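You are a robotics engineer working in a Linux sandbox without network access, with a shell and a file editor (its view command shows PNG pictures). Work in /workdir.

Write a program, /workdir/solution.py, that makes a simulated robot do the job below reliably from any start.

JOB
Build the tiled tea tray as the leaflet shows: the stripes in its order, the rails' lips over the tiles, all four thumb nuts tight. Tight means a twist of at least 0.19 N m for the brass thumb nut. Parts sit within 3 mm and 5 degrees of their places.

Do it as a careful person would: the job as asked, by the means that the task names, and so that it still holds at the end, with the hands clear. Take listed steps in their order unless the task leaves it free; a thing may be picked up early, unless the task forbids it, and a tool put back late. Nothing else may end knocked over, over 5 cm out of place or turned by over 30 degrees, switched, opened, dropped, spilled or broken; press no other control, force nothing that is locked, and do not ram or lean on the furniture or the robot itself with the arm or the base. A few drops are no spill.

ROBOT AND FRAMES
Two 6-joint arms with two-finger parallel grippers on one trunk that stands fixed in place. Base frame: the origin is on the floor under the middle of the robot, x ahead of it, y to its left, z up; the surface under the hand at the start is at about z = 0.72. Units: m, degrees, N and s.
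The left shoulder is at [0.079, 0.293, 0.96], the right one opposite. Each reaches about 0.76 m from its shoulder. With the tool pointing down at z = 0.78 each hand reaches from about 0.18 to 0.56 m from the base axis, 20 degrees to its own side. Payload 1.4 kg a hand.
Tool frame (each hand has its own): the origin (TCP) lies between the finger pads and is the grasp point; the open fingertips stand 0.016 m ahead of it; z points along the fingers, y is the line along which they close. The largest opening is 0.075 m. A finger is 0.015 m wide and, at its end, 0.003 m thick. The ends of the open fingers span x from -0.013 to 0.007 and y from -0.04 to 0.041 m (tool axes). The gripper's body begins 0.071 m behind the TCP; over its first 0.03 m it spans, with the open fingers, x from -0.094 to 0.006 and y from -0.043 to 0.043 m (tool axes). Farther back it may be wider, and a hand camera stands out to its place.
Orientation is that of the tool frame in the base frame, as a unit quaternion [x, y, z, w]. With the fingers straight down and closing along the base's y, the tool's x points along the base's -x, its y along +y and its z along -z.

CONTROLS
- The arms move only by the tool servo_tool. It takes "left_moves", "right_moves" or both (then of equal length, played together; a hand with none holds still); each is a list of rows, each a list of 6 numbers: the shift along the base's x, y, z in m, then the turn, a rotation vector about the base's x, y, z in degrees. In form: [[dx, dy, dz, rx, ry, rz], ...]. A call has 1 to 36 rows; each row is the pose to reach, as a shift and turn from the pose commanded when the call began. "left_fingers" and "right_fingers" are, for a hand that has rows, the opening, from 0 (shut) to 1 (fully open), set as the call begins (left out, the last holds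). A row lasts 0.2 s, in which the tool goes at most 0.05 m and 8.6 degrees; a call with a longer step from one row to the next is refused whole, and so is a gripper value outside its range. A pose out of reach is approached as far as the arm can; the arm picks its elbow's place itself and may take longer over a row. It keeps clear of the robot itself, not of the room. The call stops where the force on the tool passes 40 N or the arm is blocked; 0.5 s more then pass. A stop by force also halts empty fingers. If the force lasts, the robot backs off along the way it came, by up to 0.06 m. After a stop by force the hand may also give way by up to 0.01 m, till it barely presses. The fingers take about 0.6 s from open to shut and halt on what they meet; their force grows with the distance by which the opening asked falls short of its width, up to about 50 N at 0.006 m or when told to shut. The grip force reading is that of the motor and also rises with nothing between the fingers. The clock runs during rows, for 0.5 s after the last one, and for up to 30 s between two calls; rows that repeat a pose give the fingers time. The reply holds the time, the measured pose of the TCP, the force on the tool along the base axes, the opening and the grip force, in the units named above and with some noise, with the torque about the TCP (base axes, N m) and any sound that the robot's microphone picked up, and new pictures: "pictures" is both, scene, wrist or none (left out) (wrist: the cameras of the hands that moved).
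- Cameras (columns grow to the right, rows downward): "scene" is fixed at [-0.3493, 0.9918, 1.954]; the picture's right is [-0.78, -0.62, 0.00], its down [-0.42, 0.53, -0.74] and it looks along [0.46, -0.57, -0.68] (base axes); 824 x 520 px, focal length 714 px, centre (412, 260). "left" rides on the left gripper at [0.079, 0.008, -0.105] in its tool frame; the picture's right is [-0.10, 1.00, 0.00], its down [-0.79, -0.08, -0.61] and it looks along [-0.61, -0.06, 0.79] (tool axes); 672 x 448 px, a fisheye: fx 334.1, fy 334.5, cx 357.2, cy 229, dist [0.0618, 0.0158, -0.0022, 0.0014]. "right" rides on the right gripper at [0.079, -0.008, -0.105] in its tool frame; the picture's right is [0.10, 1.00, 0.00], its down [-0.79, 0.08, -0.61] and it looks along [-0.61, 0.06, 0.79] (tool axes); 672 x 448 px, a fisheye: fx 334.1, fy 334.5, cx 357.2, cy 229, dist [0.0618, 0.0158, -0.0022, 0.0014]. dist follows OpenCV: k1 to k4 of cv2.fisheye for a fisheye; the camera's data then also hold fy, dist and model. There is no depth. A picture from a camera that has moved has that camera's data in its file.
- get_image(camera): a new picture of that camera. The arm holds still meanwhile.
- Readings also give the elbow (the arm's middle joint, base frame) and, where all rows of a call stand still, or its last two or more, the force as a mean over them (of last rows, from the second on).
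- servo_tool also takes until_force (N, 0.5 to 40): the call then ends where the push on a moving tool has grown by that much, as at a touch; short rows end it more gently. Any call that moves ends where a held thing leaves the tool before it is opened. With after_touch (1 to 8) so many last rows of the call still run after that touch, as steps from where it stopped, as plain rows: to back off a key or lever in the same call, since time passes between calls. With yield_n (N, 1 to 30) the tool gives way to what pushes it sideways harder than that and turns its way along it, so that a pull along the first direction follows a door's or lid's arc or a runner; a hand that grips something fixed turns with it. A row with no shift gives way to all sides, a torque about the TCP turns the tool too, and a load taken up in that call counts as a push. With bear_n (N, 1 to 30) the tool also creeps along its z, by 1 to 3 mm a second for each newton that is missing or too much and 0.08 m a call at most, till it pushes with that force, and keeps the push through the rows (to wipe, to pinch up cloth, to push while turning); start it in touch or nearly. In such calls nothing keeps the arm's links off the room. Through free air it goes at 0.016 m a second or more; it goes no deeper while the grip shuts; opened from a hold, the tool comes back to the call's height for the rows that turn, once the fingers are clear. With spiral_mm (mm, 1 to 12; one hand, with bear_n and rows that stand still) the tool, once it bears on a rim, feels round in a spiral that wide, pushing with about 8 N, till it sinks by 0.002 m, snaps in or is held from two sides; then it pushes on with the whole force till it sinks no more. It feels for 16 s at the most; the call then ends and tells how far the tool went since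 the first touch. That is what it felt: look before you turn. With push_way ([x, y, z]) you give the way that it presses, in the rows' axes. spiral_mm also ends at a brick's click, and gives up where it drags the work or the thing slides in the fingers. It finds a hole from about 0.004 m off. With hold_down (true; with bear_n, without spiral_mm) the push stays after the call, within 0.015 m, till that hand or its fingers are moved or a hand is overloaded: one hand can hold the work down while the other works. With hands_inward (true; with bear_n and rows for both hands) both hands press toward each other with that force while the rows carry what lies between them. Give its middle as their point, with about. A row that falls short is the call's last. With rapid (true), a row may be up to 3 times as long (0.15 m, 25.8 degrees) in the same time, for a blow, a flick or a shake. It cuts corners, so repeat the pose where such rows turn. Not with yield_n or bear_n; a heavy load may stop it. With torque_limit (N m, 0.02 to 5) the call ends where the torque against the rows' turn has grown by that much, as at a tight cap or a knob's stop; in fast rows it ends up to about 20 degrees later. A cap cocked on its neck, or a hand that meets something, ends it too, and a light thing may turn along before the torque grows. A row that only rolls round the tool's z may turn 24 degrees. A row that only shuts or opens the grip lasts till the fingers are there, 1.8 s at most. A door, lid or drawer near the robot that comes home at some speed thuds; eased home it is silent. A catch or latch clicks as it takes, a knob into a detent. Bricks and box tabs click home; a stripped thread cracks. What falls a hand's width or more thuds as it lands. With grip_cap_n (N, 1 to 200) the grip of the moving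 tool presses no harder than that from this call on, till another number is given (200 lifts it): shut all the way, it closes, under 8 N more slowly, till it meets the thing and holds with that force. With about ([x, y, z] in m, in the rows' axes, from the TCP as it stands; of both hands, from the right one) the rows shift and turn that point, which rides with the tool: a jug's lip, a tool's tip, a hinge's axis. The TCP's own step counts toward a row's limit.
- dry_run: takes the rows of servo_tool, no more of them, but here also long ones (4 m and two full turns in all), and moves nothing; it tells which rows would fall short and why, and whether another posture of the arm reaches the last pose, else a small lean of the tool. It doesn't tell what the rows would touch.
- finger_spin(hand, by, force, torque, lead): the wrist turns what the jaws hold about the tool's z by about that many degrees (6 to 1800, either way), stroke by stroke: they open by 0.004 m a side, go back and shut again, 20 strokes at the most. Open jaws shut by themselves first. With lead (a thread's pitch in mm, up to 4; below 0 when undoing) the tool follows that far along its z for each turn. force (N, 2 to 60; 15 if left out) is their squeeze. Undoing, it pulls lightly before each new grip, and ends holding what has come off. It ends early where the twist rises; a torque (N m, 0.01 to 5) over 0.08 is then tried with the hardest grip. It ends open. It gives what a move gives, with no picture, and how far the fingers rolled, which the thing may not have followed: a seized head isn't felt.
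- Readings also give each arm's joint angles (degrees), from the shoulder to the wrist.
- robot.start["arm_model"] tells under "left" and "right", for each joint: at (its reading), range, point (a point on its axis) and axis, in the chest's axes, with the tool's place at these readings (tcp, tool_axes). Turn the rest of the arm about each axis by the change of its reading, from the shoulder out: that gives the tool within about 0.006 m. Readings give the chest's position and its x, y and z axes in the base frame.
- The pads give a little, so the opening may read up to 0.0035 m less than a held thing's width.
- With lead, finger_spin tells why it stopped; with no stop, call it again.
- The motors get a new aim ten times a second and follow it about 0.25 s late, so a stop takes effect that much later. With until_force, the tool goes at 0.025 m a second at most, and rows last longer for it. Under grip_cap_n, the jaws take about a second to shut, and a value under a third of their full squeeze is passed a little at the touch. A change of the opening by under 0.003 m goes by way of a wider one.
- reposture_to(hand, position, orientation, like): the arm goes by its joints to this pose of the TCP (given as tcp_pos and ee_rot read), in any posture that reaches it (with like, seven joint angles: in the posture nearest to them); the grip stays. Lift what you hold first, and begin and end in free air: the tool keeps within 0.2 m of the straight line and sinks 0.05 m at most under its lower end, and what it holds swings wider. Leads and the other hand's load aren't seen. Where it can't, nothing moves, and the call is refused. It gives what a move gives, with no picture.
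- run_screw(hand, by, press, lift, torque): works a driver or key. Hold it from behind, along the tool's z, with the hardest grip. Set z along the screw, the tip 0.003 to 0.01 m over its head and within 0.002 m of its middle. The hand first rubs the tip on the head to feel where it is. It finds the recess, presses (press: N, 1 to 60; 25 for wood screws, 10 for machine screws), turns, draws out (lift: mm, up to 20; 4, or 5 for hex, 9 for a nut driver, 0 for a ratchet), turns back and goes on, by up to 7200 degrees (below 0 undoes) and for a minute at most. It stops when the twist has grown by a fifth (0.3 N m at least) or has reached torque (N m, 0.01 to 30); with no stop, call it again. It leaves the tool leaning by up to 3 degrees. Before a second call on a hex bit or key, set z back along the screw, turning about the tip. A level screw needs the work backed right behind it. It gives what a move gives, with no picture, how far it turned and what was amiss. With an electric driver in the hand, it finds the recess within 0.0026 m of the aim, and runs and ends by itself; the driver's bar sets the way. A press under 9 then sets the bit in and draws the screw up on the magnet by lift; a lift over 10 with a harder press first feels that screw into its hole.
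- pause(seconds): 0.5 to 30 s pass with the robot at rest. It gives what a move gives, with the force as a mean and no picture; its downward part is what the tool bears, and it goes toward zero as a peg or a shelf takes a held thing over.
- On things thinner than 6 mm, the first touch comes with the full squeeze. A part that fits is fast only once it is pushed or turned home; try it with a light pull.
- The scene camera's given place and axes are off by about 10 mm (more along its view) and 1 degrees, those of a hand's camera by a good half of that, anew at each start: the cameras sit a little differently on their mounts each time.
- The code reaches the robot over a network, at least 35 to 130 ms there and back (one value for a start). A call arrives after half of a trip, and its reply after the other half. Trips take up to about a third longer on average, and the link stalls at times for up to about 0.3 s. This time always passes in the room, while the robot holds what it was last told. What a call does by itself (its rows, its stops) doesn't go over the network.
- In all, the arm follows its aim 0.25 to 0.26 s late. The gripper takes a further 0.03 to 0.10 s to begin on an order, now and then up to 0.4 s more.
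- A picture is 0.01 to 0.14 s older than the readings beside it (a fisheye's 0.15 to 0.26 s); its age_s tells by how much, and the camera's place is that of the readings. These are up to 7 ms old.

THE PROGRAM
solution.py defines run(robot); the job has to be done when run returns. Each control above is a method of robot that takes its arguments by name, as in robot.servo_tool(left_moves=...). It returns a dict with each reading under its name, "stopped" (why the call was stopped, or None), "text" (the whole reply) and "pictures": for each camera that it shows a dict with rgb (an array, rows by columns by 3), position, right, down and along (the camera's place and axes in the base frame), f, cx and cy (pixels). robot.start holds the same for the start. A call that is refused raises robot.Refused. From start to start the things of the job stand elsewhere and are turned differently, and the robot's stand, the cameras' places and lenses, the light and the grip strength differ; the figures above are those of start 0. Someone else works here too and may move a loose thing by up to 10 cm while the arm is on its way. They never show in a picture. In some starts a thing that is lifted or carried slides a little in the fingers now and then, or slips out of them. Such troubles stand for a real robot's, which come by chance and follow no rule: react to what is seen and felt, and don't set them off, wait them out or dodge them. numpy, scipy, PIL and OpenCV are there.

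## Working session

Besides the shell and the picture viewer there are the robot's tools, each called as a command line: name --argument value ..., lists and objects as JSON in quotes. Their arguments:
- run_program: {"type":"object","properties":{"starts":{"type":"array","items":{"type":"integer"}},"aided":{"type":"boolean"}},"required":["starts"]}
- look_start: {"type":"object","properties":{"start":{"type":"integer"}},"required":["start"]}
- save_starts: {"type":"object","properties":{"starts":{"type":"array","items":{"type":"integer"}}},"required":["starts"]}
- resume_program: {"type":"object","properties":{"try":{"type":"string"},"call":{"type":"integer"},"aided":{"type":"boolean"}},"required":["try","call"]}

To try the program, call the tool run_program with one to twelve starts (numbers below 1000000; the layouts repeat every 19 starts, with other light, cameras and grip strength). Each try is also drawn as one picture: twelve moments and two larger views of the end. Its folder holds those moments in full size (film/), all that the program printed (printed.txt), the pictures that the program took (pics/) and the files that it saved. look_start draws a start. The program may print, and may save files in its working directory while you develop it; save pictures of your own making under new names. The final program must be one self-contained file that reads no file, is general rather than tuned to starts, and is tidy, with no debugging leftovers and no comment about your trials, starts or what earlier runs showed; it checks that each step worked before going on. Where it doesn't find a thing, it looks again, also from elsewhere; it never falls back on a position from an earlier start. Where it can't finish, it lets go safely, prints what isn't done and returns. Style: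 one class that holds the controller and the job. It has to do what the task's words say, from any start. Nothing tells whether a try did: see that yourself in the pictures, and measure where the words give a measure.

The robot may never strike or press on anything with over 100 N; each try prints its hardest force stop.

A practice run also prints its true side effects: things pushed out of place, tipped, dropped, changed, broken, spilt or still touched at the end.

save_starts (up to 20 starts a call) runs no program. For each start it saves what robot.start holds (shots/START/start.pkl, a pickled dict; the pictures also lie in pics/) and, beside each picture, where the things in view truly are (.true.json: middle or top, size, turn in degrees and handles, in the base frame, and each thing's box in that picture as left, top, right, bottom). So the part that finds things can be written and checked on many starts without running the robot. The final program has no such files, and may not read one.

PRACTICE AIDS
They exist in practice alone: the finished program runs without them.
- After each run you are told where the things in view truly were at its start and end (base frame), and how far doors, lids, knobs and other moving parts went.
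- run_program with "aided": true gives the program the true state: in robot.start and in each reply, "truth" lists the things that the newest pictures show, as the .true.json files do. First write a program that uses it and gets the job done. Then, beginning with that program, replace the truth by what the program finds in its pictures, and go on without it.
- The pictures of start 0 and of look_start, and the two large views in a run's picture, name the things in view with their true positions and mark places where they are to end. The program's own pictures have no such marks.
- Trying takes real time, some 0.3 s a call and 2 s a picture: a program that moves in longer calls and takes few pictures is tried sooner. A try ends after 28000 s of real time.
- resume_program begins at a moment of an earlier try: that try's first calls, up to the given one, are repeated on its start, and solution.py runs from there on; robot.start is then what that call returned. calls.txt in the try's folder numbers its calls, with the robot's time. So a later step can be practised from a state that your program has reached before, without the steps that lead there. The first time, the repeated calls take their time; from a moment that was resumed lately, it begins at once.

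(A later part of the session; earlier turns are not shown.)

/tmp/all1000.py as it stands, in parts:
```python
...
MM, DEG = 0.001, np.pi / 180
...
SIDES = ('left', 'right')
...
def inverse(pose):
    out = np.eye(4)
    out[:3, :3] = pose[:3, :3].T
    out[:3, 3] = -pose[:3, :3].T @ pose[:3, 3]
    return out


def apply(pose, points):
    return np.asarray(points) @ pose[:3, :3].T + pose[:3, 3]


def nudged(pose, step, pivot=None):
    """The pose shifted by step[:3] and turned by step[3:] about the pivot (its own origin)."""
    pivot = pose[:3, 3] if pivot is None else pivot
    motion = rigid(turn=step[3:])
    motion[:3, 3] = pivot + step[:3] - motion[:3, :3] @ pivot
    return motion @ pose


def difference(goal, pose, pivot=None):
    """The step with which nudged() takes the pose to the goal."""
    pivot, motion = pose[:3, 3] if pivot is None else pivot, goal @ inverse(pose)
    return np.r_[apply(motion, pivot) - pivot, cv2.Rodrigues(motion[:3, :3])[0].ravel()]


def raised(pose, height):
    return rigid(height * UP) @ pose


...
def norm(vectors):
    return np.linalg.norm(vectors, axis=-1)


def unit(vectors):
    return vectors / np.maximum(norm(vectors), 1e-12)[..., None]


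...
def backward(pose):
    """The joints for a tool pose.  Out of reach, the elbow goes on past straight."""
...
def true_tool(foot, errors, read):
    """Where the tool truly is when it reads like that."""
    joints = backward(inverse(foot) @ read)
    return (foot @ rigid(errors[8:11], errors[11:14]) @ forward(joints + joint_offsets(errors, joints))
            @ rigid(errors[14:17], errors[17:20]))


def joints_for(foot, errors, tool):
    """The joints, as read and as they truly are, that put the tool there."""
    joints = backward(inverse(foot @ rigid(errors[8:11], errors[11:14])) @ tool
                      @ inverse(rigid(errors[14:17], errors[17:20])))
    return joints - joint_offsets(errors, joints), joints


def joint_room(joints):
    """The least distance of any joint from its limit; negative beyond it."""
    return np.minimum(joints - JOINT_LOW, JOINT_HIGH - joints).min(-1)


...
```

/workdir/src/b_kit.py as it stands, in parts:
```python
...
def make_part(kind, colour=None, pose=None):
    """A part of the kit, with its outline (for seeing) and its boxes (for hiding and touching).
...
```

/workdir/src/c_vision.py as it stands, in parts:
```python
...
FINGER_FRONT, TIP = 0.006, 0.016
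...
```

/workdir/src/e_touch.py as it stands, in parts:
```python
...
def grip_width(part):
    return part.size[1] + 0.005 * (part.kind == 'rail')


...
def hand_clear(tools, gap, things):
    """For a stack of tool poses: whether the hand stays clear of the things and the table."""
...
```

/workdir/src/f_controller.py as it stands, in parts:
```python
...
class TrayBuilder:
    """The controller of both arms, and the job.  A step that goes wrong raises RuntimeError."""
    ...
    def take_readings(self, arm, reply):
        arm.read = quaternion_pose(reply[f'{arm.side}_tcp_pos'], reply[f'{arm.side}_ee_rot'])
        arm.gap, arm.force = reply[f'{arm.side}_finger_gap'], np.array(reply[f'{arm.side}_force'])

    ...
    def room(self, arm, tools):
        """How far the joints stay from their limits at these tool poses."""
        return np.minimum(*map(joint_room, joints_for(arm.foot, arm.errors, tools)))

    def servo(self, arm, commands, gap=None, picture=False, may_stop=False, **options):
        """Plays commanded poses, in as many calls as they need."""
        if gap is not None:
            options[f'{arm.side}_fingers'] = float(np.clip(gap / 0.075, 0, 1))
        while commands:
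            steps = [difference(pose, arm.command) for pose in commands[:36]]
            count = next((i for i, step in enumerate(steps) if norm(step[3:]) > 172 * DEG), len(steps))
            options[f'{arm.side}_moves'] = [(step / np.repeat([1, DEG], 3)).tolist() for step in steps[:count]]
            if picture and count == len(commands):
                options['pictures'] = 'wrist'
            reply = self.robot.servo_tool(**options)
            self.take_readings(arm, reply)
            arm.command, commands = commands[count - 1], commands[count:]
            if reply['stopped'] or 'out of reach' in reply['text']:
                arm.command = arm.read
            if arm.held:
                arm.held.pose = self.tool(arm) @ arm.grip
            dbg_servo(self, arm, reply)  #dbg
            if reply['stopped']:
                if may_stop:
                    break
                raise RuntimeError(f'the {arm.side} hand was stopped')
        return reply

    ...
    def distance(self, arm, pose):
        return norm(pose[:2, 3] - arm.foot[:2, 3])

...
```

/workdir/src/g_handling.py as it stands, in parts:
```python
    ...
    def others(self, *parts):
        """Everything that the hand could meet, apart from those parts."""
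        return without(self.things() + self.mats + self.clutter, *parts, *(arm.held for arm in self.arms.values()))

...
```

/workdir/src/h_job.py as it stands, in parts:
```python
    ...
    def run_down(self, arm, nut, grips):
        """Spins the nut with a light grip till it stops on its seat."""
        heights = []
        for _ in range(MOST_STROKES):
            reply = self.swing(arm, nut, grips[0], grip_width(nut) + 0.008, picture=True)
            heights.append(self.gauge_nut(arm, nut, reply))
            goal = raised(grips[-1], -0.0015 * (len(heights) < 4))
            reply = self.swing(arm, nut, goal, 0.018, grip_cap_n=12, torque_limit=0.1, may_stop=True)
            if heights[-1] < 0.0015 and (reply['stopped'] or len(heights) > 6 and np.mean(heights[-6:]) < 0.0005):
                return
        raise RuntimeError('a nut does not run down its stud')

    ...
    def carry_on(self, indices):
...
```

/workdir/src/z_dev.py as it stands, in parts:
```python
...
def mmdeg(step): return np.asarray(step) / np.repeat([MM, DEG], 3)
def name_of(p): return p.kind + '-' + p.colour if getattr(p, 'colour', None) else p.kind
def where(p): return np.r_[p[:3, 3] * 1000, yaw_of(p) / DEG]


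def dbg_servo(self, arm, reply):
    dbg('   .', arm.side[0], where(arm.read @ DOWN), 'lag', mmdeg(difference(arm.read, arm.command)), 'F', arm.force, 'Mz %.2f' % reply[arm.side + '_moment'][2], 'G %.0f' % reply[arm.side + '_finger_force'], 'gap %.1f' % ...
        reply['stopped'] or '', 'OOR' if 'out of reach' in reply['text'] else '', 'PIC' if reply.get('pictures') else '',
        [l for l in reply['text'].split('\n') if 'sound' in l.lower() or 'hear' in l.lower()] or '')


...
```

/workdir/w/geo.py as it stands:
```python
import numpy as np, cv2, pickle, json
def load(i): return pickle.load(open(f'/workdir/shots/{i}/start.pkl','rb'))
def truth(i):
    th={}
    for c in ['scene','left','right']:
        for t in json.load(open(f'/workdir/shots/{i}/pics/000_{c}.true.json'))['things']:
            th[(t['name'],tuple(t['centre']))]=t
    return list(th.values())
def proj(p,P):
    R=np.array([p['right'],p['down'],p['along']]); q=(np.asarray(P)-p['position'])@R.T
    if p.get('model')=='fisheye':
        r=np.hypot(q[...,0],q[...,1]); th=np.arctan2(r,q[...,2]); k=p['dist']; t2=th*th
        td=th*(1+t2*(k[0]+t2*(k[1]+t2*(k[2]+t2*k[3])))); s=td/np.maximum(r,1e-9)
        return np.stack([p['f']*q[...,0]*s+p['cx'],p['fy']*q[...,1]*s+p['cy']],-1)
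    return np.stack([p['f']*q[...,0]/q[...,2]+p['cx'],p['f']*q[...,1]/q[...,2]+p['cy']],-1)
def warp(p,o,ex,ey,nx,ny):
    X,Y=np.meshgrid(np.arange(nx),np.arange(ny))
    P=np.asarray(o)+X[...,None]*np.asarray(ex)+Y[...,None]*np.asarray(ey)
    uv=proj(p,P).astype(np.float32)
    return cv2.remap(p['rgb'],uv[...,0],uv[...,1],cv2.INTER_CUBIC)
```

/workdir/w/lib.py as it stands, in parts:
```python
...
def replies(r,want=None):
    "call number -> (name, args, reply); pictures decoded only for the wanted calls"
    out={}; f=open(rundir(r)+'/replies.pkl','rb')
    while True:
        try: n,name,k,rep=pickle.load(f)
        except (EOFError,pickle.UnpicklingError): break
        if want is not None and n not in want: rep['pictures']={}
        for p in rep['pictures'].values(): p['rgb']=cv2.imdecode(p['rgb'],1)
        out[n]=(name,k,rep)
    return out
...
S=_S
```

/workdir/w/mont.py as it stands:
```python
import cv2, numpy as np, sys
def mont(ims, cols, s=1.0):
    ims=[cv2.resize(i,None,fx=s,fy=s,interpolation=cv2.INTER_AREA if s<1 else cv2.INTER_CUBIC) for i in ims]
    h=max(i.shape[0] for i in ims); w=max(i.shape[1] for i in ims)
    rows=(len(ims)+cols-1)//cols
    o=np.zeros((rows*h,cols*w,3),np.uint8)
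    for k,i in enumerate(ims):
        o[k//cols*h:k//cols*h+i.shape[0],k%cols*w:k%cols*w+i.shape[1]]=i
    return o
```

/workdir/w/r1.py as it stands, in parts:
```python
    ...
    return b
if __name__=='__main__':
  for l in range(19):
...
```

```bash
cd /workdir; cat > w/mock.py <<'EOF'
"kinematic stand-in: checks control flow and planning only.  python w/mock.py world.pkl [steps] [quiet]"
from lib import *
import lib
G=vars(lib)
class Mock:
    class Refused(Exception): pass
    def __init__(s,b): s.b=b; s.cmd={k:a.command for k,a in b.arms.items()}; s.gap={k:a.gap for k,a in b.arms.items()}; s.t=0; s.n=0; s.pics=0
    def reply(s,text='',pic=None,stopped=None):
        r=dict(stopped=stopped,text=text,t=s.t,pictures={})
        for k,P in s.cmd.items():
            v=cv2.Rodrigues(P[:3,:3])[0].ravel(); a=norm(v)
            r[k+'_tcp_pos']=P[:3,3]; r[k+'_ee_rot']=np.r_[unit(v)*np.sin(a/2),np.cos(a/2)]; r[k+'_finger_gap']=s.gap[k]; r[k+'_force']=[0,0,0]; r[k+'_moment']=[0,0,0]; r[k+'_finger_force']=0
            if pic: r['pictures'][k]=dict(rgb=np.full((448,672,3),128,np.uint8),f=334.,fy=334.,cx=336,cy=224,dist=[.06,.015,0,0])
        s.n+=1; s.pics+=bool(pic); S.calls=s.n; S.t=s.t
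        return r
    def servo_tool(s,**k):
        stopped=None
        for side in SIDES:
            rows=k.get(side+'_moves')
            if rows is None: continue
            assert 0<len(rows)<=36
            P0=prev=s.cmd[side]; m=3 if k.get('rapid') else 1
            for row in rows:
                P=nudged(P0,np.array(row)*np.repeat([1,DEG],3)); d=difference(P,prev); prev=P
                if norm(d[:3])>.05*m or norm(d[3:])>8.6*DEG*m: raise s.Refused('step %s'%mmdeg(d))
                arm=s.b.arms[side]
                if joint_room(backward(inverse(arm.foot)@P))<-8.1*DEG: print('OOR row')
                tool=true_tool(arm.foot,arm.errors,P)
                if CHECK and not arm.held and not hand_clear((arm.fix@tool)[None],min(s.gap[side],k.get(side+'_fingers',1)*.075)+.003*(s.gap[side]>.01),[t for t in s.b.others() if t.kind!='nut' and t.kind!='tile' or 0])[0]: print('HIT?',s.n,where(tool))
            s.cmd[side]=P; s.t+=.2*len(rows)+.6
            if side+'_fingers' in k:
                g=k[side+'_fingers']*.075; tool=true_tool(arm.foot,arm.errors,P); tip=apply(arm.fix@tool,(0,0,TIP-.002))
                if side+'_fingers' in k and len(rows)>2: tip0=apply(arm.fix@true_tool(arm.foot,arm.errors,P0),(0,0,TIP-.002))
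                else: tip0=tip
                for p in s.b.parts:
                    q=apply(inverse(p.pose),tip0)
                    if abs(q[0])<p.size[0]/2 and abs(q[1])<.006 and 0<q[2]<p.size[2] and s.gap[side]>grip_width(p)-.002:
                        g=max(g,grip_width(p)-.0007)
                        if k.get('torque_limit') and p.kind=='nut':
                            z=(s.b.board.pose@p.place)[2,3]; p.pose=raised(p.pose,-min(.0006,p.pose[2,3]-z))
                            if p.pose[2,3]-z<1e-4: stopped='twist'
                s.gap[side]=g
            elif k.get('torque_limit'): stopped='twist'
        return s.reply(pic=k.get('pictures'),stopped=stopped)
CHECK=os.environ.get('CHECK')
def fit_loose(views,part,*a,**k): return .8
def polish(views,parts,free,*a,**k): return np.eye(sum(f[1].shape[1] for f in free))
G.update(clearness=lambda *a:.8,fit_loose=fit_loose,fit_seated=lambda *a:.8,register=lambda *a:.8,polish=polish,shift_to_edges=lambda *a,**k:None,measure=lambda *a:None,dbg_look=lambda *a:None,dbg_servo=lambda *a:None,mask_hand=lambda *a:None,mask_part=lambda *a:None)
def world(path):
    st=pickle.load(open(path,'rb')); st=st[1] if isinstance(st,tuple) else st
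    b=TrayBuilder.__new__(TrayBuilder); vars(b).update(st); b.lost=None
    for i,p in enumerate(b.parts):
        b.parts[i]=make_part(p.kind,p.colour,p.pose); b.parts[i].place=getattr(p,'place',None)
    for a in b.arms.values(): a.sure_fix=a.fix=np.eye(4)
    b.board=make_part('board',pose=b.board.pose); b.robot=Mock(b); return b
if __name__=='__main__':
    S.log=True
    b=world(sys.argv[1]); t=time.time()
    try: b.carry_on(eval(sys.argv[2]) if len(sys.argv)>2 else range(21))
    finally: print('calls',b.robot.n,'pics',b.robot.pics,'sim',b.robot.t,'cpu',time.time()-t)
EOF
export OMP_NUM_THREADS=1; ls -la w/world*.pkl | awk '{print $8,$9}' | tr '\n' ' '; python w/mock.py w/world7.pkl 2>&1 | cut -c1-170 | grep -v line_up | head -150
```

```text
18:57 w/world0.pkl 18:57 w/world1.pkl 21:06 w/world10.pkl 21:07 w/world11.pkl 18:58 w/world12.pkl 21:07 w/world13.pkl 17:40 w/world15.pkl 21:08 w/world16.pkl 17:40 w/world17.pkl 21:05 w/world2.pkl 21:06 w/world3.pkl 21:07 w/world4.pkl 18:58 w/world5.pkl 21:07 w/world7.pkl 21:07 w/world8.pkl 21:05 w/world9.pkl    0    0.0 STEP 0 tile 1
   0    0.0 PLAN tile-white [442.3 367.6 728.0 -0.4] left cost 0.04 off -20.00 rot [0.0 0.0 0.0] spot None
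   3    5.8 gripped tile-white gap 29.30 of 30.00
   9   15.8 TILE 0 depth 4.20 merit 0.80 [0.1 -0.4 0.0 0.0 0.0 0.0]
   9   15.8 STEP 1 tile 2
   9   15.8 PLAN tile-grey [441.7 280.2 728.0 -0.4] left cost 0.05 off -20.00 rot [0.0 0.0 0.0] spot None
  12   21.4 gripped tile-grey gap 15.30 of 16.00
  18   31.2 TILE 1 depth 4.20 merit 0.80 [0.1 -0.4 0.0 0.0 0.0 0.0]
  18   31.2 STEP 2 tile 3
  18   31.2 PLAN tile-white [441.0 206.8 728.0 -0.4] left cost 0.07 off -20.00 rot [0.0 0.0 0.0] spot None
  21   36.6 gripped tile-white gap 29.30 of 30.00
  27   46.2 TILE 2 depth 4.20 merit 0.80 [0.1 -0.4 0.0 0.0 0.0 0.0]
  27   46.2 STEP 3 tile 4
  27   46.2 PLAN tile-black [441.2 246.8 728.0 -0.3] left cost 0.07 off -20.00 rot [0.0 0.0 0.0] spot None
  30   52.0 gripped tile-black gap 15.30 of 16.00
  36   61.8 TILE 3 depth 4.20 merit 0.80 [0.1 -0.4 0.0 0.0 0.0 0.0]
  36   61.8 STEP 4 tile 5
  36   61.8 PLAN tile-beige [441.9 320.3 728.0 -0.4] left cost 0.08 off -20.00 rot [0.0 0.0 0.0] spot None
  39   68.0 gripped tile-beige gap 29.30 of 30.00
  45   78.4 TILE 4 depth 4.20 merit 0.80 [0.1 -0.4 0.0 0.0 0.0 0.0]
  45   78.4 STEP 5 tile 6
  45   78.4 PLAN tile-black [442.9 408.0 728.0 -0.5] left cost 0.11 off -20.00 rot [0.0 0.0 0.0] spot None
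  48   85.2 gripped tile-black gap 15.30 of 16.00
  54   96.2 TILE 5 depth 4.20 merit 0.80 [0.1 -0.4 0.0 0.0 0.0 0.0]
  54   96.2 STEP 6 tile 7
  54   96.2 PLAN tile-white [598.9 366.4 728.0 -0.4] left cost 0.53 off -42.23 rot [0.0 -8.0 0.0] spot None
  57  102.8 gripped tile-white gap 29.30 of 30.00
  63  113.4 TILE 6 depth 4.61 merit 0.80 [0.1 -0.4 0.0 0.0 0.0 0.0]
  63  113.4 STEP 7 tile 8
  63  113.4 PLAN tile-grey [597.4 198.6 728.0 -0.4] left cost 0.54 off -42.23 rot [0.0 -8.0 0.0] spot None
  66  119.4 gripped tile-grey gap 15.30 of 16.00
  72  129.4 TILE 7 depth 4.61 merit 0.80 [0.1 -0.4 0.0 0.0 0.0 0.0]
  72  129.4 STEP 8 tile 9
  72  129.4 PLAN tile-beige [598.1 286.0 728.0 -0.3] left cost 0.55 off -42.23 rot [0.0 -8.0 0.0] spot None
  75  136.0 gripped tile-beige gap 29.30 of 30.00
  81  146.4 TILE 8 depth 4.61 merit 0.80 [0.1 -0.4 0.0 0.0 0.0 0.0]
  81  146.4 STEP 9 tile 10
  81  146.4 PLAN tile-grey [599.1 406.4 728.0 -0.4] left cost 1.70 off -42.23 rot [7.0 -8.0 -0.5] spot [460.8 0.0 740.0 -0.2]
  84  153.6 gripped tile-grey gap 15.30 of 16.00
  89  163.2 PLAN tile-grey [460.9 0.0 740.0 -0.2] right cost 0.20 off -20.00 rot [0.0 0.0 0.0] spot None
  93  176.0 gripped tile-grey gap 15.30 of 16.00
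  99  185.2 TILE 9 depth 4.21 merit 0.80 [0.1 -0.5 0.0 0.0 0.0 0.0]
  99  185.2 STEP 10 tile 11
  99  185.2 PLAN tile-white [652.9 130.2 720.0 1.9] left cost 1.89 off -46.51 rot [0.0 -24.0 0.0] spot None
 103  197.2 gripped tile-white gap 29.30 of 30.00
 109  207.6 TILE 10 depth 5.41 merit 0.80 [0.1 -0.4 0.0 0.0 0.0 0.0]
 109  207.6 STEP 11 tile 12
 109  207.6 PLAN tile-black [598.5 326.2 728.0 -0.5] left cost 2.20 off -56.51 rot [0.0 -24.0 0.0] spot None
 112  214.8 gripped tile-black gap 15.30 of 16.00
 118  226.2 TILE 11 depth 5.41 merit 0.80 [0.1 -0.4 0.0 0.0 0.0 0.0]
 118  226.2 STEP 12 the check of the tiles
 123  247.2 INSPECT tile-white 0.80 [0.1 -0.4 0.0 0.0 0.0 0.0]
 123  247.2 INSPECT tile-grey 0.80 [0.1 -0.4 0.0 0.0 0.0 0.0]
 123  247.2 INSPECT tile-beige 0.80 [0.1 -0.4 0.0 0.0 0.0 0.0]
 123  247.2 INSPECT tile-white 0.80 [0.1 -0.4 0.0 0.0 0.0 0.0]
 123  247.2 INSPECT tile-white 0.80 [0.1 -0.4 0.0 0.0 0.0 0.0]
 123  247.2 INSPECT tile-white 0.80 [0.1 -0.4 0.0 0.0 0.0 0.0]
 123  247.2 INSPECT tile-grey 0.80 [0.1 -0.5 0.0 0.0 0.0 0.0]
 123  247.2 INSPECT tile-black 0.80 [0.1 -0.4 0.0 0.0 0.0 0.0]
 123  247.2 INSPECT tile-grey 0.80 [0.1 -0.4 0.0 0.0 0.0 0.0]
 123  247.2 INSPECT tile-black 0.80 [0.1 -0.4 0.0 0.0 0.0 0.0]
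 123  247.2 INSPECT tile-black 0.80 [0.1 -0.4 0.0 0.0 0.0 0.0]
 123  247.2 INSPECT tile-beige 0.80 [0.1 -0.4 0.0 0.0 0.0 0.0]
 123  247.2 STEP 13 the front rail
 123  247.2 PLAN rail [525.0 -300.2 728.0 -1.1] right cost 0.07 off -105.00 rot [0.0 0.0 0.0] spot [460.8 0.0 740.0 14.8]
 126  253.8 gripped rail gap 27.30 of 28.00
 131  262.6 PLAN rail [460.6 -0.1 740.0 14.8] left cost 0.47 off -105.00 rot [0.0 0.0 0.0] spot None
 135  275.0 gripped rail gap 27.30 of 28.00
 139  285.2 PECK rail aim [-0.0 -0.0 -0.0] at [0.0 0.0 -9.0 0.0 -0.0 -0.0] ends [-9.0 -9.0] [ True  True]
 140  287.0 THREAD down [0.0 0.0 0.0 0.0 -0.0 -0.0]
 141  289.0 THREAD down [0.0 0.0 0.0 0.0 -0.0 -0.0]
 143  291.6 THREAD end 0.80 [0.0 0.0 0.0 0.0 0.0 0.0]
 148  310.4 INSPECT rail 0.80 [0.0 0.0 0.0 0.0 0.0 0.0]
 148  310.4 STEP 14 the back rail
 148  310.4 PLAN rail [525.8 -242.1 728.0 -1.1] right cost 0.46 off -107.23 rot [0.0 -8.0 0.0] spot None
 151  317.0 gripped rail gap 27.30 of 28.00
 155  326.8 PECK rail aim [-0.0 -0.0 -0.0] at [-0.1 0.3 -9.1 0.1 0.0 -0.0] ends [-9.0 -9.1] [ True  True]
 156  328.6 THREAD down [-0.1 0.3 -0.1 0.1 0.0 -0.0]
 157  330.6 THREAD down [-0.1 0.3 -0.1 0.1 0.0 -0.0]
 159  333.2 THREAD end 0.80 [-0.1 0.3 0.0 0.0 0.0 0.0]
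 164  355.2 INSPECT rail 0.80 [-0.1 0.3 0.0 0.0 0.0 0.0]
 164  355.2 STEP 15 the left bar
 164  355.2 PLAN bar [594.2 -363.6 728.0 -1.1] right cost 0.35 off -32.23 rot [0.0 -8.0 0.0] spot [460.8 0.0 740.0 -90.2]
 168  366.2 gripped bar gap 22.30 of 23.00
 173  376.2 PLAN bar [460.6 -0.1 740.0 89.8] left cost 0.24 off -20.00 rot [0.0 0.0 0.0] spot None
 177  389.6 gripped bar gap 22.30 of 23.00
 181  399.2 PECK bar aim [-0.0 -0.0 -0.0] at [-0.0 0.0 -9.0 0.0 0.0 -0.0] ends [-9.0 -9.0] [ True  True]
 182  400.8 THREAD down [-0.0 0.0 0.0 0.0 0.0 -0.0]
 183  402.4 THREAD down [-0.0 0.0 0.0 0.0 0.0 -0.0]
 185  405.0 THREAD end 0.80 [-0.0 0.0 0.0 0.0 0.0 0.0]
 189  420.8 INSPECT bar 0.80 [-0.0 0.0 0.0 0.0 0.0 0.0]
 189  420.8 STEP 16 the right bar
 189  420.8 PLAN bar [593.2 -425.7 728.0 -1.0] right cost 0.36 off -42.23 rot [0.0 -8.0 0.0] spot None
 193  431.2 gripped bar gap 22.30 of 23.00
 197  440.4 PECK bar aim [-0.0 -0.0 -0.0] at [-0.3 -0.1 -9.1 -0.0 0.1 -0.0] ends [-9.0 -9.1] [ True  True]
 198  442.0 THREAD down [-0.3 -0.1 -0.1 -0.0 0.1 -0.0]
 199  443.6 THREAD down [-0.3 -0.1 -0.1 -0.0 0.1 -0.0]
 201  446.2 THREAD end 0.80 [-0.3 -0.1 0.0 0.0 0.0 0.0]
 205  460.8 INSPECT bar 0.80 [-0.3 -0.1 0.0 0.0 0.0 0.0]
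 205  460.8 STEP 17 nut 1
 205  460.8 PLAN nut [334.2 -368.1 720.0 0.1] right cost 1.72 off -6.51 rot [0.0 -24.0 0.0] spot None
 208  467.6 gripped nut gap 24.90 of 25.60
 212  477.8 NUT reference -4.61 [-0.2 -0.1 -4.6 -0.0 0.1 -0.0]
 215  482.2 PECK nut aim [0.0 -0.0 0.4] at [-0.2 -0.1 -8.1 -0.0 0.1 0.4] ends [-8.1] [ True]
 216  483.2 STROKE left 15 17
 218  492.6 NUT 0.80 [0.0 0.0 7.0]
 220  496.2 NUT 0.80 [0.0 0.0 7.0]
 222  502.6 NUT 0.80 [0.0 0.0 6.4]
 224  509.0 NUT 0.80 [0.0 0.0 5.8]
 226  515.4 NUT 0.80 [0.0 0.0 5.2]
 228  521.8 NUT 0.80 [0.0 0.0 4.6]
 230  528.2 NUT 0.80 [0.0 0.0 4.0]
 232  534.6 NUT 0.80 [0.0 0.0 3.4]
 234  541.0 NUT 0.80 [0.0 0.0 2.8]
 236  547.4 NUT 0.80 [0.0 0.0 2.2]
 238  553.8 NUT 0.80 [0.0 0.0 1.6]
 240  560.2 NUT 0.80 [0.0 0.0 1.0]
 242  566.6 NUT 0.80 [0.0 0.0 0.4]
 245  574.8 NUT 0.80 [0.0 0.0 0.0]
 248  584.4 TWIST 0.24 twist
 250  587.2 NUT 0.80 [0.0 0.0 0.0]
 250  587.2 STEP 18 nut 2
 250  587.2 PLAN nut [331.0 -427.5 720.0 0.1] right cost 0.16 off -2.23 rot [0.0 -8.0 0.0] spot [460.8 0.0 740.0 -90.2]
 254  596.8 gripped nut gap 24.90 of 25.60
 259  607.0 PLAN nut [460.6 -0.1 740.0 59.8] left cost 0.26 off -2.23 rot [0.0 -8.0 0.0] spot None
 263  619.6 gripped nut gap 24.90 of 25.60
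 267  627.2 NUT reference -4.49 [0.0 -0.0 -4.5 -0.0 -0.0 -0.0]
 270  631.6 PECK nut aim [0.0 -0.0 0.4] at [0.0 -0.1 -8.0 -0.0 -0.0 0.4] ends [-8.0] [ True]
 271  632.6 STROKE left 15 17
 272  635.4 NUT 0.80 [0.0 0.0 7.0]
 274  639.0 NUT 0.80 [0.0 0.0 7.0]
 276  645.4 NUT 0.80 [0.0 0.0 6.4]
 278  651.8 NUT 0.80 [0.0 0.0 5.8]
 280  658.2 NUT 0.80 [0.0 0.0 5.2]
 282  664.6 NUT 0.80 [0.0 0.0 4.6]
 284  671.0 NUT 0.80 [0.0 0.0 4.0]
 286  677.4 NUT 0.80 [0.0 0.0 3.4]
 288  683.8 NUT 0.80 [0.0 0.0 2.8]
 290  690.2 NUT 0.80 [0.0 0.0 2.2]
 292  696.6 NUT 0.80 [0.0 0.0 1.6]
 294  703.0 NUT 0.80 [0.0 0.0 1.0]
 296  709.4 NUT 0.80 [0.0 0.0 0.4]
 299  717.6 NUT 0.80 [0.0 0.0 0.0]
 302  727.2 TWIST 0.24 twist
 304  730.0 NUT 0.80 [0.0 0.0 0.0]
 304  730.0 STEP 19 nut 3
 304  730.0 PLAN nut [388.3 -422.0 728.0 0.2] right cost 0.00 off 0.00 rot [0.0 0.0 0.0] spot None
 308  740.0 gripped nut gap 24.90 of 25.60
 312  748.2 NUT reference -4.49 [-0.2 0.1 -4.5 0.0 0.1 -0.0]
 315  752.6 PECK nut aim [0.0 -0.0 0.4] at [-0.2 0.0 -8.0 0.0 0.0 0.4] ends [-8.0] [ True]
```

```bash
cd /workdir; export OMP_NUM_THREADS=1; cat > w/m_all.sh <<'EOF'
for l in "$@"; do echo "== $l $(CHECK=1 python w/mock.py w/world$l.pkl 2>&1 | grep -E 'TROUBLE|Error|calls|OOR|HIT' | cut -c1-150 | awk '{c[$1 $3 $4]++; if(c[$1 $3 $4]<3) print}' | head -8)"; done
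EOF
(bash w/m_all.sh 2 3 4 8 > /tmp/o1 &  bash w/m_all.sh 9 10 11 13 16 > /tmp/o2; wait); cat /tmp/o1 /tmp/o2
```

```text
== 2   97  226.2 TROUBLE a tile is not to be found
 125  327.2 TROUBLE a tile is not to be found
 153  428.2 TROUBLE a tile is not to be found
 181  529.2 TROUBLE a tile is not to be found
 209  630.2 TROUBLE a tile is not to be found
calls 209 pics 160 sim 630.2000000000002 cpu 60.99560189247131
    raise RuntimeError(trouble)
RuntimeError: a tile is not to be found
== 3 HIT? 82 [643.41 352.62 741.01  95.89]
HIT? 82 [643.41 352.62 741.01  95.89]
HIT? 123 [ 373.01 -237.78  752.52 -179.95]
HIT? 123 [ 373.01 -237.78  752.52 -179.95]
HIT? 132 [ 326.53   18.36  764.5  -163.26]
HIT? 132 [ 326.53   18.36  764.5  -163.26]
HIT? 148 [ 370.69 -179.89  752.76 -179.93]
HIT? 148 [ 370.69 -179.89  752.76 -179.93]
== 4 HIT? 117 [ 314.99 -241.48  752.52  179.29]
HIT? 117 [ 314.99 -241.48  752.52  179.29]
HIT? 126 [ 260.49   12.73  764.5  -165.53]
HIT? 126 [ 260.49   12.73  764.5  -165.53]
HIT? 142 [ 315.46 -183.53  752.52  179.35]
HIT? 142 [ 315.46 -183.53  752.52  179.35]
HIT? 159 [ 422.78 -307.39  749.76  179.33]
HIT? 159 [ 422.78 -307.39  749.76  179.33]
== 8 HIT? 82 [566.37 530.01 749.01 178.02]
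HIT? 82 [566.37 530.01 749.01 178.02]
HIT? 108 [639.23 244.05 741.   106.3 ]
HIT? 108 [639.23 244.05 741.   106.3 ]
HIT? 131 [ 425.47 -178.9   752.51 -178.78]
HIT? 131 [ 425.47 -178.9   752.51 -178.78]
HIT? 140 [ 372.99   73.71  764.5  -163.68]
HIT? 140 [ 372.99   73.71  764.5  -163.68]
== 9 HIT? 155 [ 412.62 -287.9   752.55  178.46]
HIT? 155 [ 412.62 -287.9   752.55  178.46]
HIT? 164 [348.93 -25.55 764.5  165.08]
HIT? 164 [348.93 -25.55 764.5  165.08]
HIT? 180 [ 411.13 -345.72  752.55  178.44]
HIT? 180 [ 411.13 -345.72  752.55  178.44]
HIT? 195 [ 550.17 -414.    776.12  178.41]
HIT? 195 [ 550.17 -414.    776.12  178.41]
== 10   71  133.8 TROUBLE a place is out of the left hand's reach
HIT? 150 [ 420.03 -277.23  752.5  -179.42]
HIT? 150 [ 420.03 -277.23  752.5  -179.42]
HIT? 159 [374.98 -19.54 764.54 167.64]
HIT? 159 [374.98 -19.54 764.54 167.64]
HIT? 175 [ 398.47 -335.22  752.75 -179.46]
HIT? 175 [ 398.47 -335.22  752.75 -179.46]
HIT? 192 [ 532.13 -398.57  750.17 -179.42]
== 11 HIT? 64 [ 482.03  318.76  749.63 -178.79]
HIT? 64 [ 482.03  318.76  749.63 -178.79]
  77  146.0 TROUBLE a place is out of the left hand's reach
 131  261.2 TROUBLE the tile is out of reach
 133  263.6 TROUBLE the tile is out of reach
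 135  265.8 TROUBLE the tile is out of reach
 137  268.0 TROUBLE the tile is out of reach
 139  270.2 TROUBLE the tile is out of reach
== 13 HIT? 64 [ 547.61  427.33  749.98 -175.38]
HIT? 64 [ 547.61  427.33  749.98 -175.38]
  71  131.4 TROUBLE a place is out of the left hand's reach
 112  221.0 TROUBLE a place is out of the left hand's reach
HIT? 125 [ 418.6  -279.52  752.5  -178.51]
HIT? 125 [ 418.6  -279.52  752.5  -178.51]
HIT? 134 [ 344.39  -27.54  764.49 -164.54]
HIT? 134 [ 344.39  -27.54  764.49 -164.54]
== 16    8   14.4 TROUBLE a place is out of the left hand's reach
  29   53.8 TROUBLE a place is out of the left hand's reach
  43   90.4 TROUBLE a place is out of the left hand's reach
  66  143.2 TROUBLE a place is out of the left hand's reach
HIT? 181 [ 419.08 -333.2   752.49  179.5 ]
HIT? 181 [ 419.08 -333.2   752.49  179.5 ]
HIT? 190 [373.73 -51.5  764.5  150.02]
HIT? 190 [373.73 -51.5  764.5  150.02]
```

```bash
cd /workdir; export OMP_NUM_THREADS=1; cat > /tmp/dbgm.py <<'EOF'
import sys; sys.path.insert(0,'/workdir/w')
from mock import *
import mock, traceback
S.log=True
b=world('w/world%s.pkl'%sys.argv[1])
old=TrayBuilder.move
def move(self,arm,*goals,**k):
    for g in goals:
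        if self.room(arm,inverse(arm.fix)@g)<-6*DEG:
            print('BAD',where(g),joints_for(arm.foot,arm.errors,g)[0]/DEG,[f.name+':%d'%f.lineno for f in traceback.extract_stack()[-5:-1]])
    return old(self,arm,*goals,**k)
TrayBuilder.move=move
try: b.carry_on(range(int(sys.argv[2])))
except Exception as e: print(e)
for p in b.parts:
    if p.kind=='tile' and p.place is None: print(name_of(p),where(p.pose),[round(b.distance(a,p.pose),3) for a in b.workers])
EOF
for l in 16 10 13 11; do echo == $l; python /tmp/dbgm.py $l 12 | grep -B2 -E 'BAD|^tile' | cut -c1-200 | head -12; done
```

```text
== 16
   6   12.4 line_up [-2.6 -2.0 -0.1 0.0 0.0 0.0]
   7   13.4 line_up [-0.5 -0.4 -0.0 -0.0 0.0 -0.0]
BAD [ 453.38   13.36  783.86 -179.98] [-33.16  84.05  11.5   85.33  -0.46  33.89] ['carry_on:2069', 'persist:2054', 'lay_tile:1851', 'release:1659']
--
  27   51.8 line_up [-2.6 -2.1 -0.1 0.0 0.0 0.0]
  28   52.8 line_up [-0.5 -0.5 0.0 -0.0 0.0 -0.0]
BAD [ 451.18  -33.37  784.18 -179.98] [-38.81  82.67  12.68  78.95   4.24  39.6 ] ['carry_on:2069', 'persist:2054', 'lay_tile:1851', 'release:1659']
--
  41   88.4 line_up [-2.6 -2.1 -0.1 0.0 0.0 0.0]
  42   89.4 line_up [-0.5 -0.5 0.0 -0.0 0.0 -0.0]
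BAD [ 430.95  -56.73  784.23 -179.98] [-42.22  79.02  19.91  75.11   4.77  42.99] ['carry_on:2069', 'persist:2054', 'lay_tile:1851', 'release:1659']
--
== 10
  69  131.8 line_up [-2.8 -1.7 -0.2 0.1 0.1 0.0]
  70  132.8 line_up [-0.7 -0.4 -0.0 0.0 0.0 0.0]
BAD [ 435.47  -85.49  784.65 -177.36] [-45.92  80.96  14.7   71.59   8.38  46.53] ['carry_on:2069', 'persist:2054', 'lay_tile:1851', 'release:1659']
== 13
  69  129.4 line_up [-3.0 -1.5 -0.3 0.1 0.1 0.0]
  70  130.4 line_up [-0.8 -0.3 -0.1 0.0 0.0 -0.0]
BAD [ 435.46  -41.2   784.07 -179.54] [-41.49  78.34  20.69  71.82   2.35  37.58] ['carry_on:2069', 'persist:2054', 'lay_tile:1851', 'release:1659']
--
 110  219.0 line_up [-2.9 -1.4 -0.4 0.1 0.1 0.0]
 111  220.0 line_up [-0.7 -0.3 -0.2 0.0 0.0 -0.0]
BAD [ 401.86 -134.87  784.7  -179.54] [-54.77  77.43  21.8   61.87  16.06  49.26] ['carry_on:2069', 'persist:2054', 'lay_tile:1851', 'release:1659']
== 11
  72  133.6 PLAN tile-beige [540.7 199.0 728.0 1.3] left cost 4.12 off -66.51 rot [0.0 -24.0 0.0] spot None
  75  140.4 gripped tile-beige gap 29.30 of 30.00
BAD [ 362.78 -168.01  758.78 -178.79] [-60.01  84.96  13.22  69.59  16.86  56.5 ] ['<module>:13', 'carry_on:2069', 'persist:2054', 'lay_tile:1848']
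--
 139  270.2 TROUBLE the tile is out of reach
the tile is out of reach
tile-black [680.91 178.49 720.   -77.76] [np.float64(0.633), np.float64(0.784)]
```

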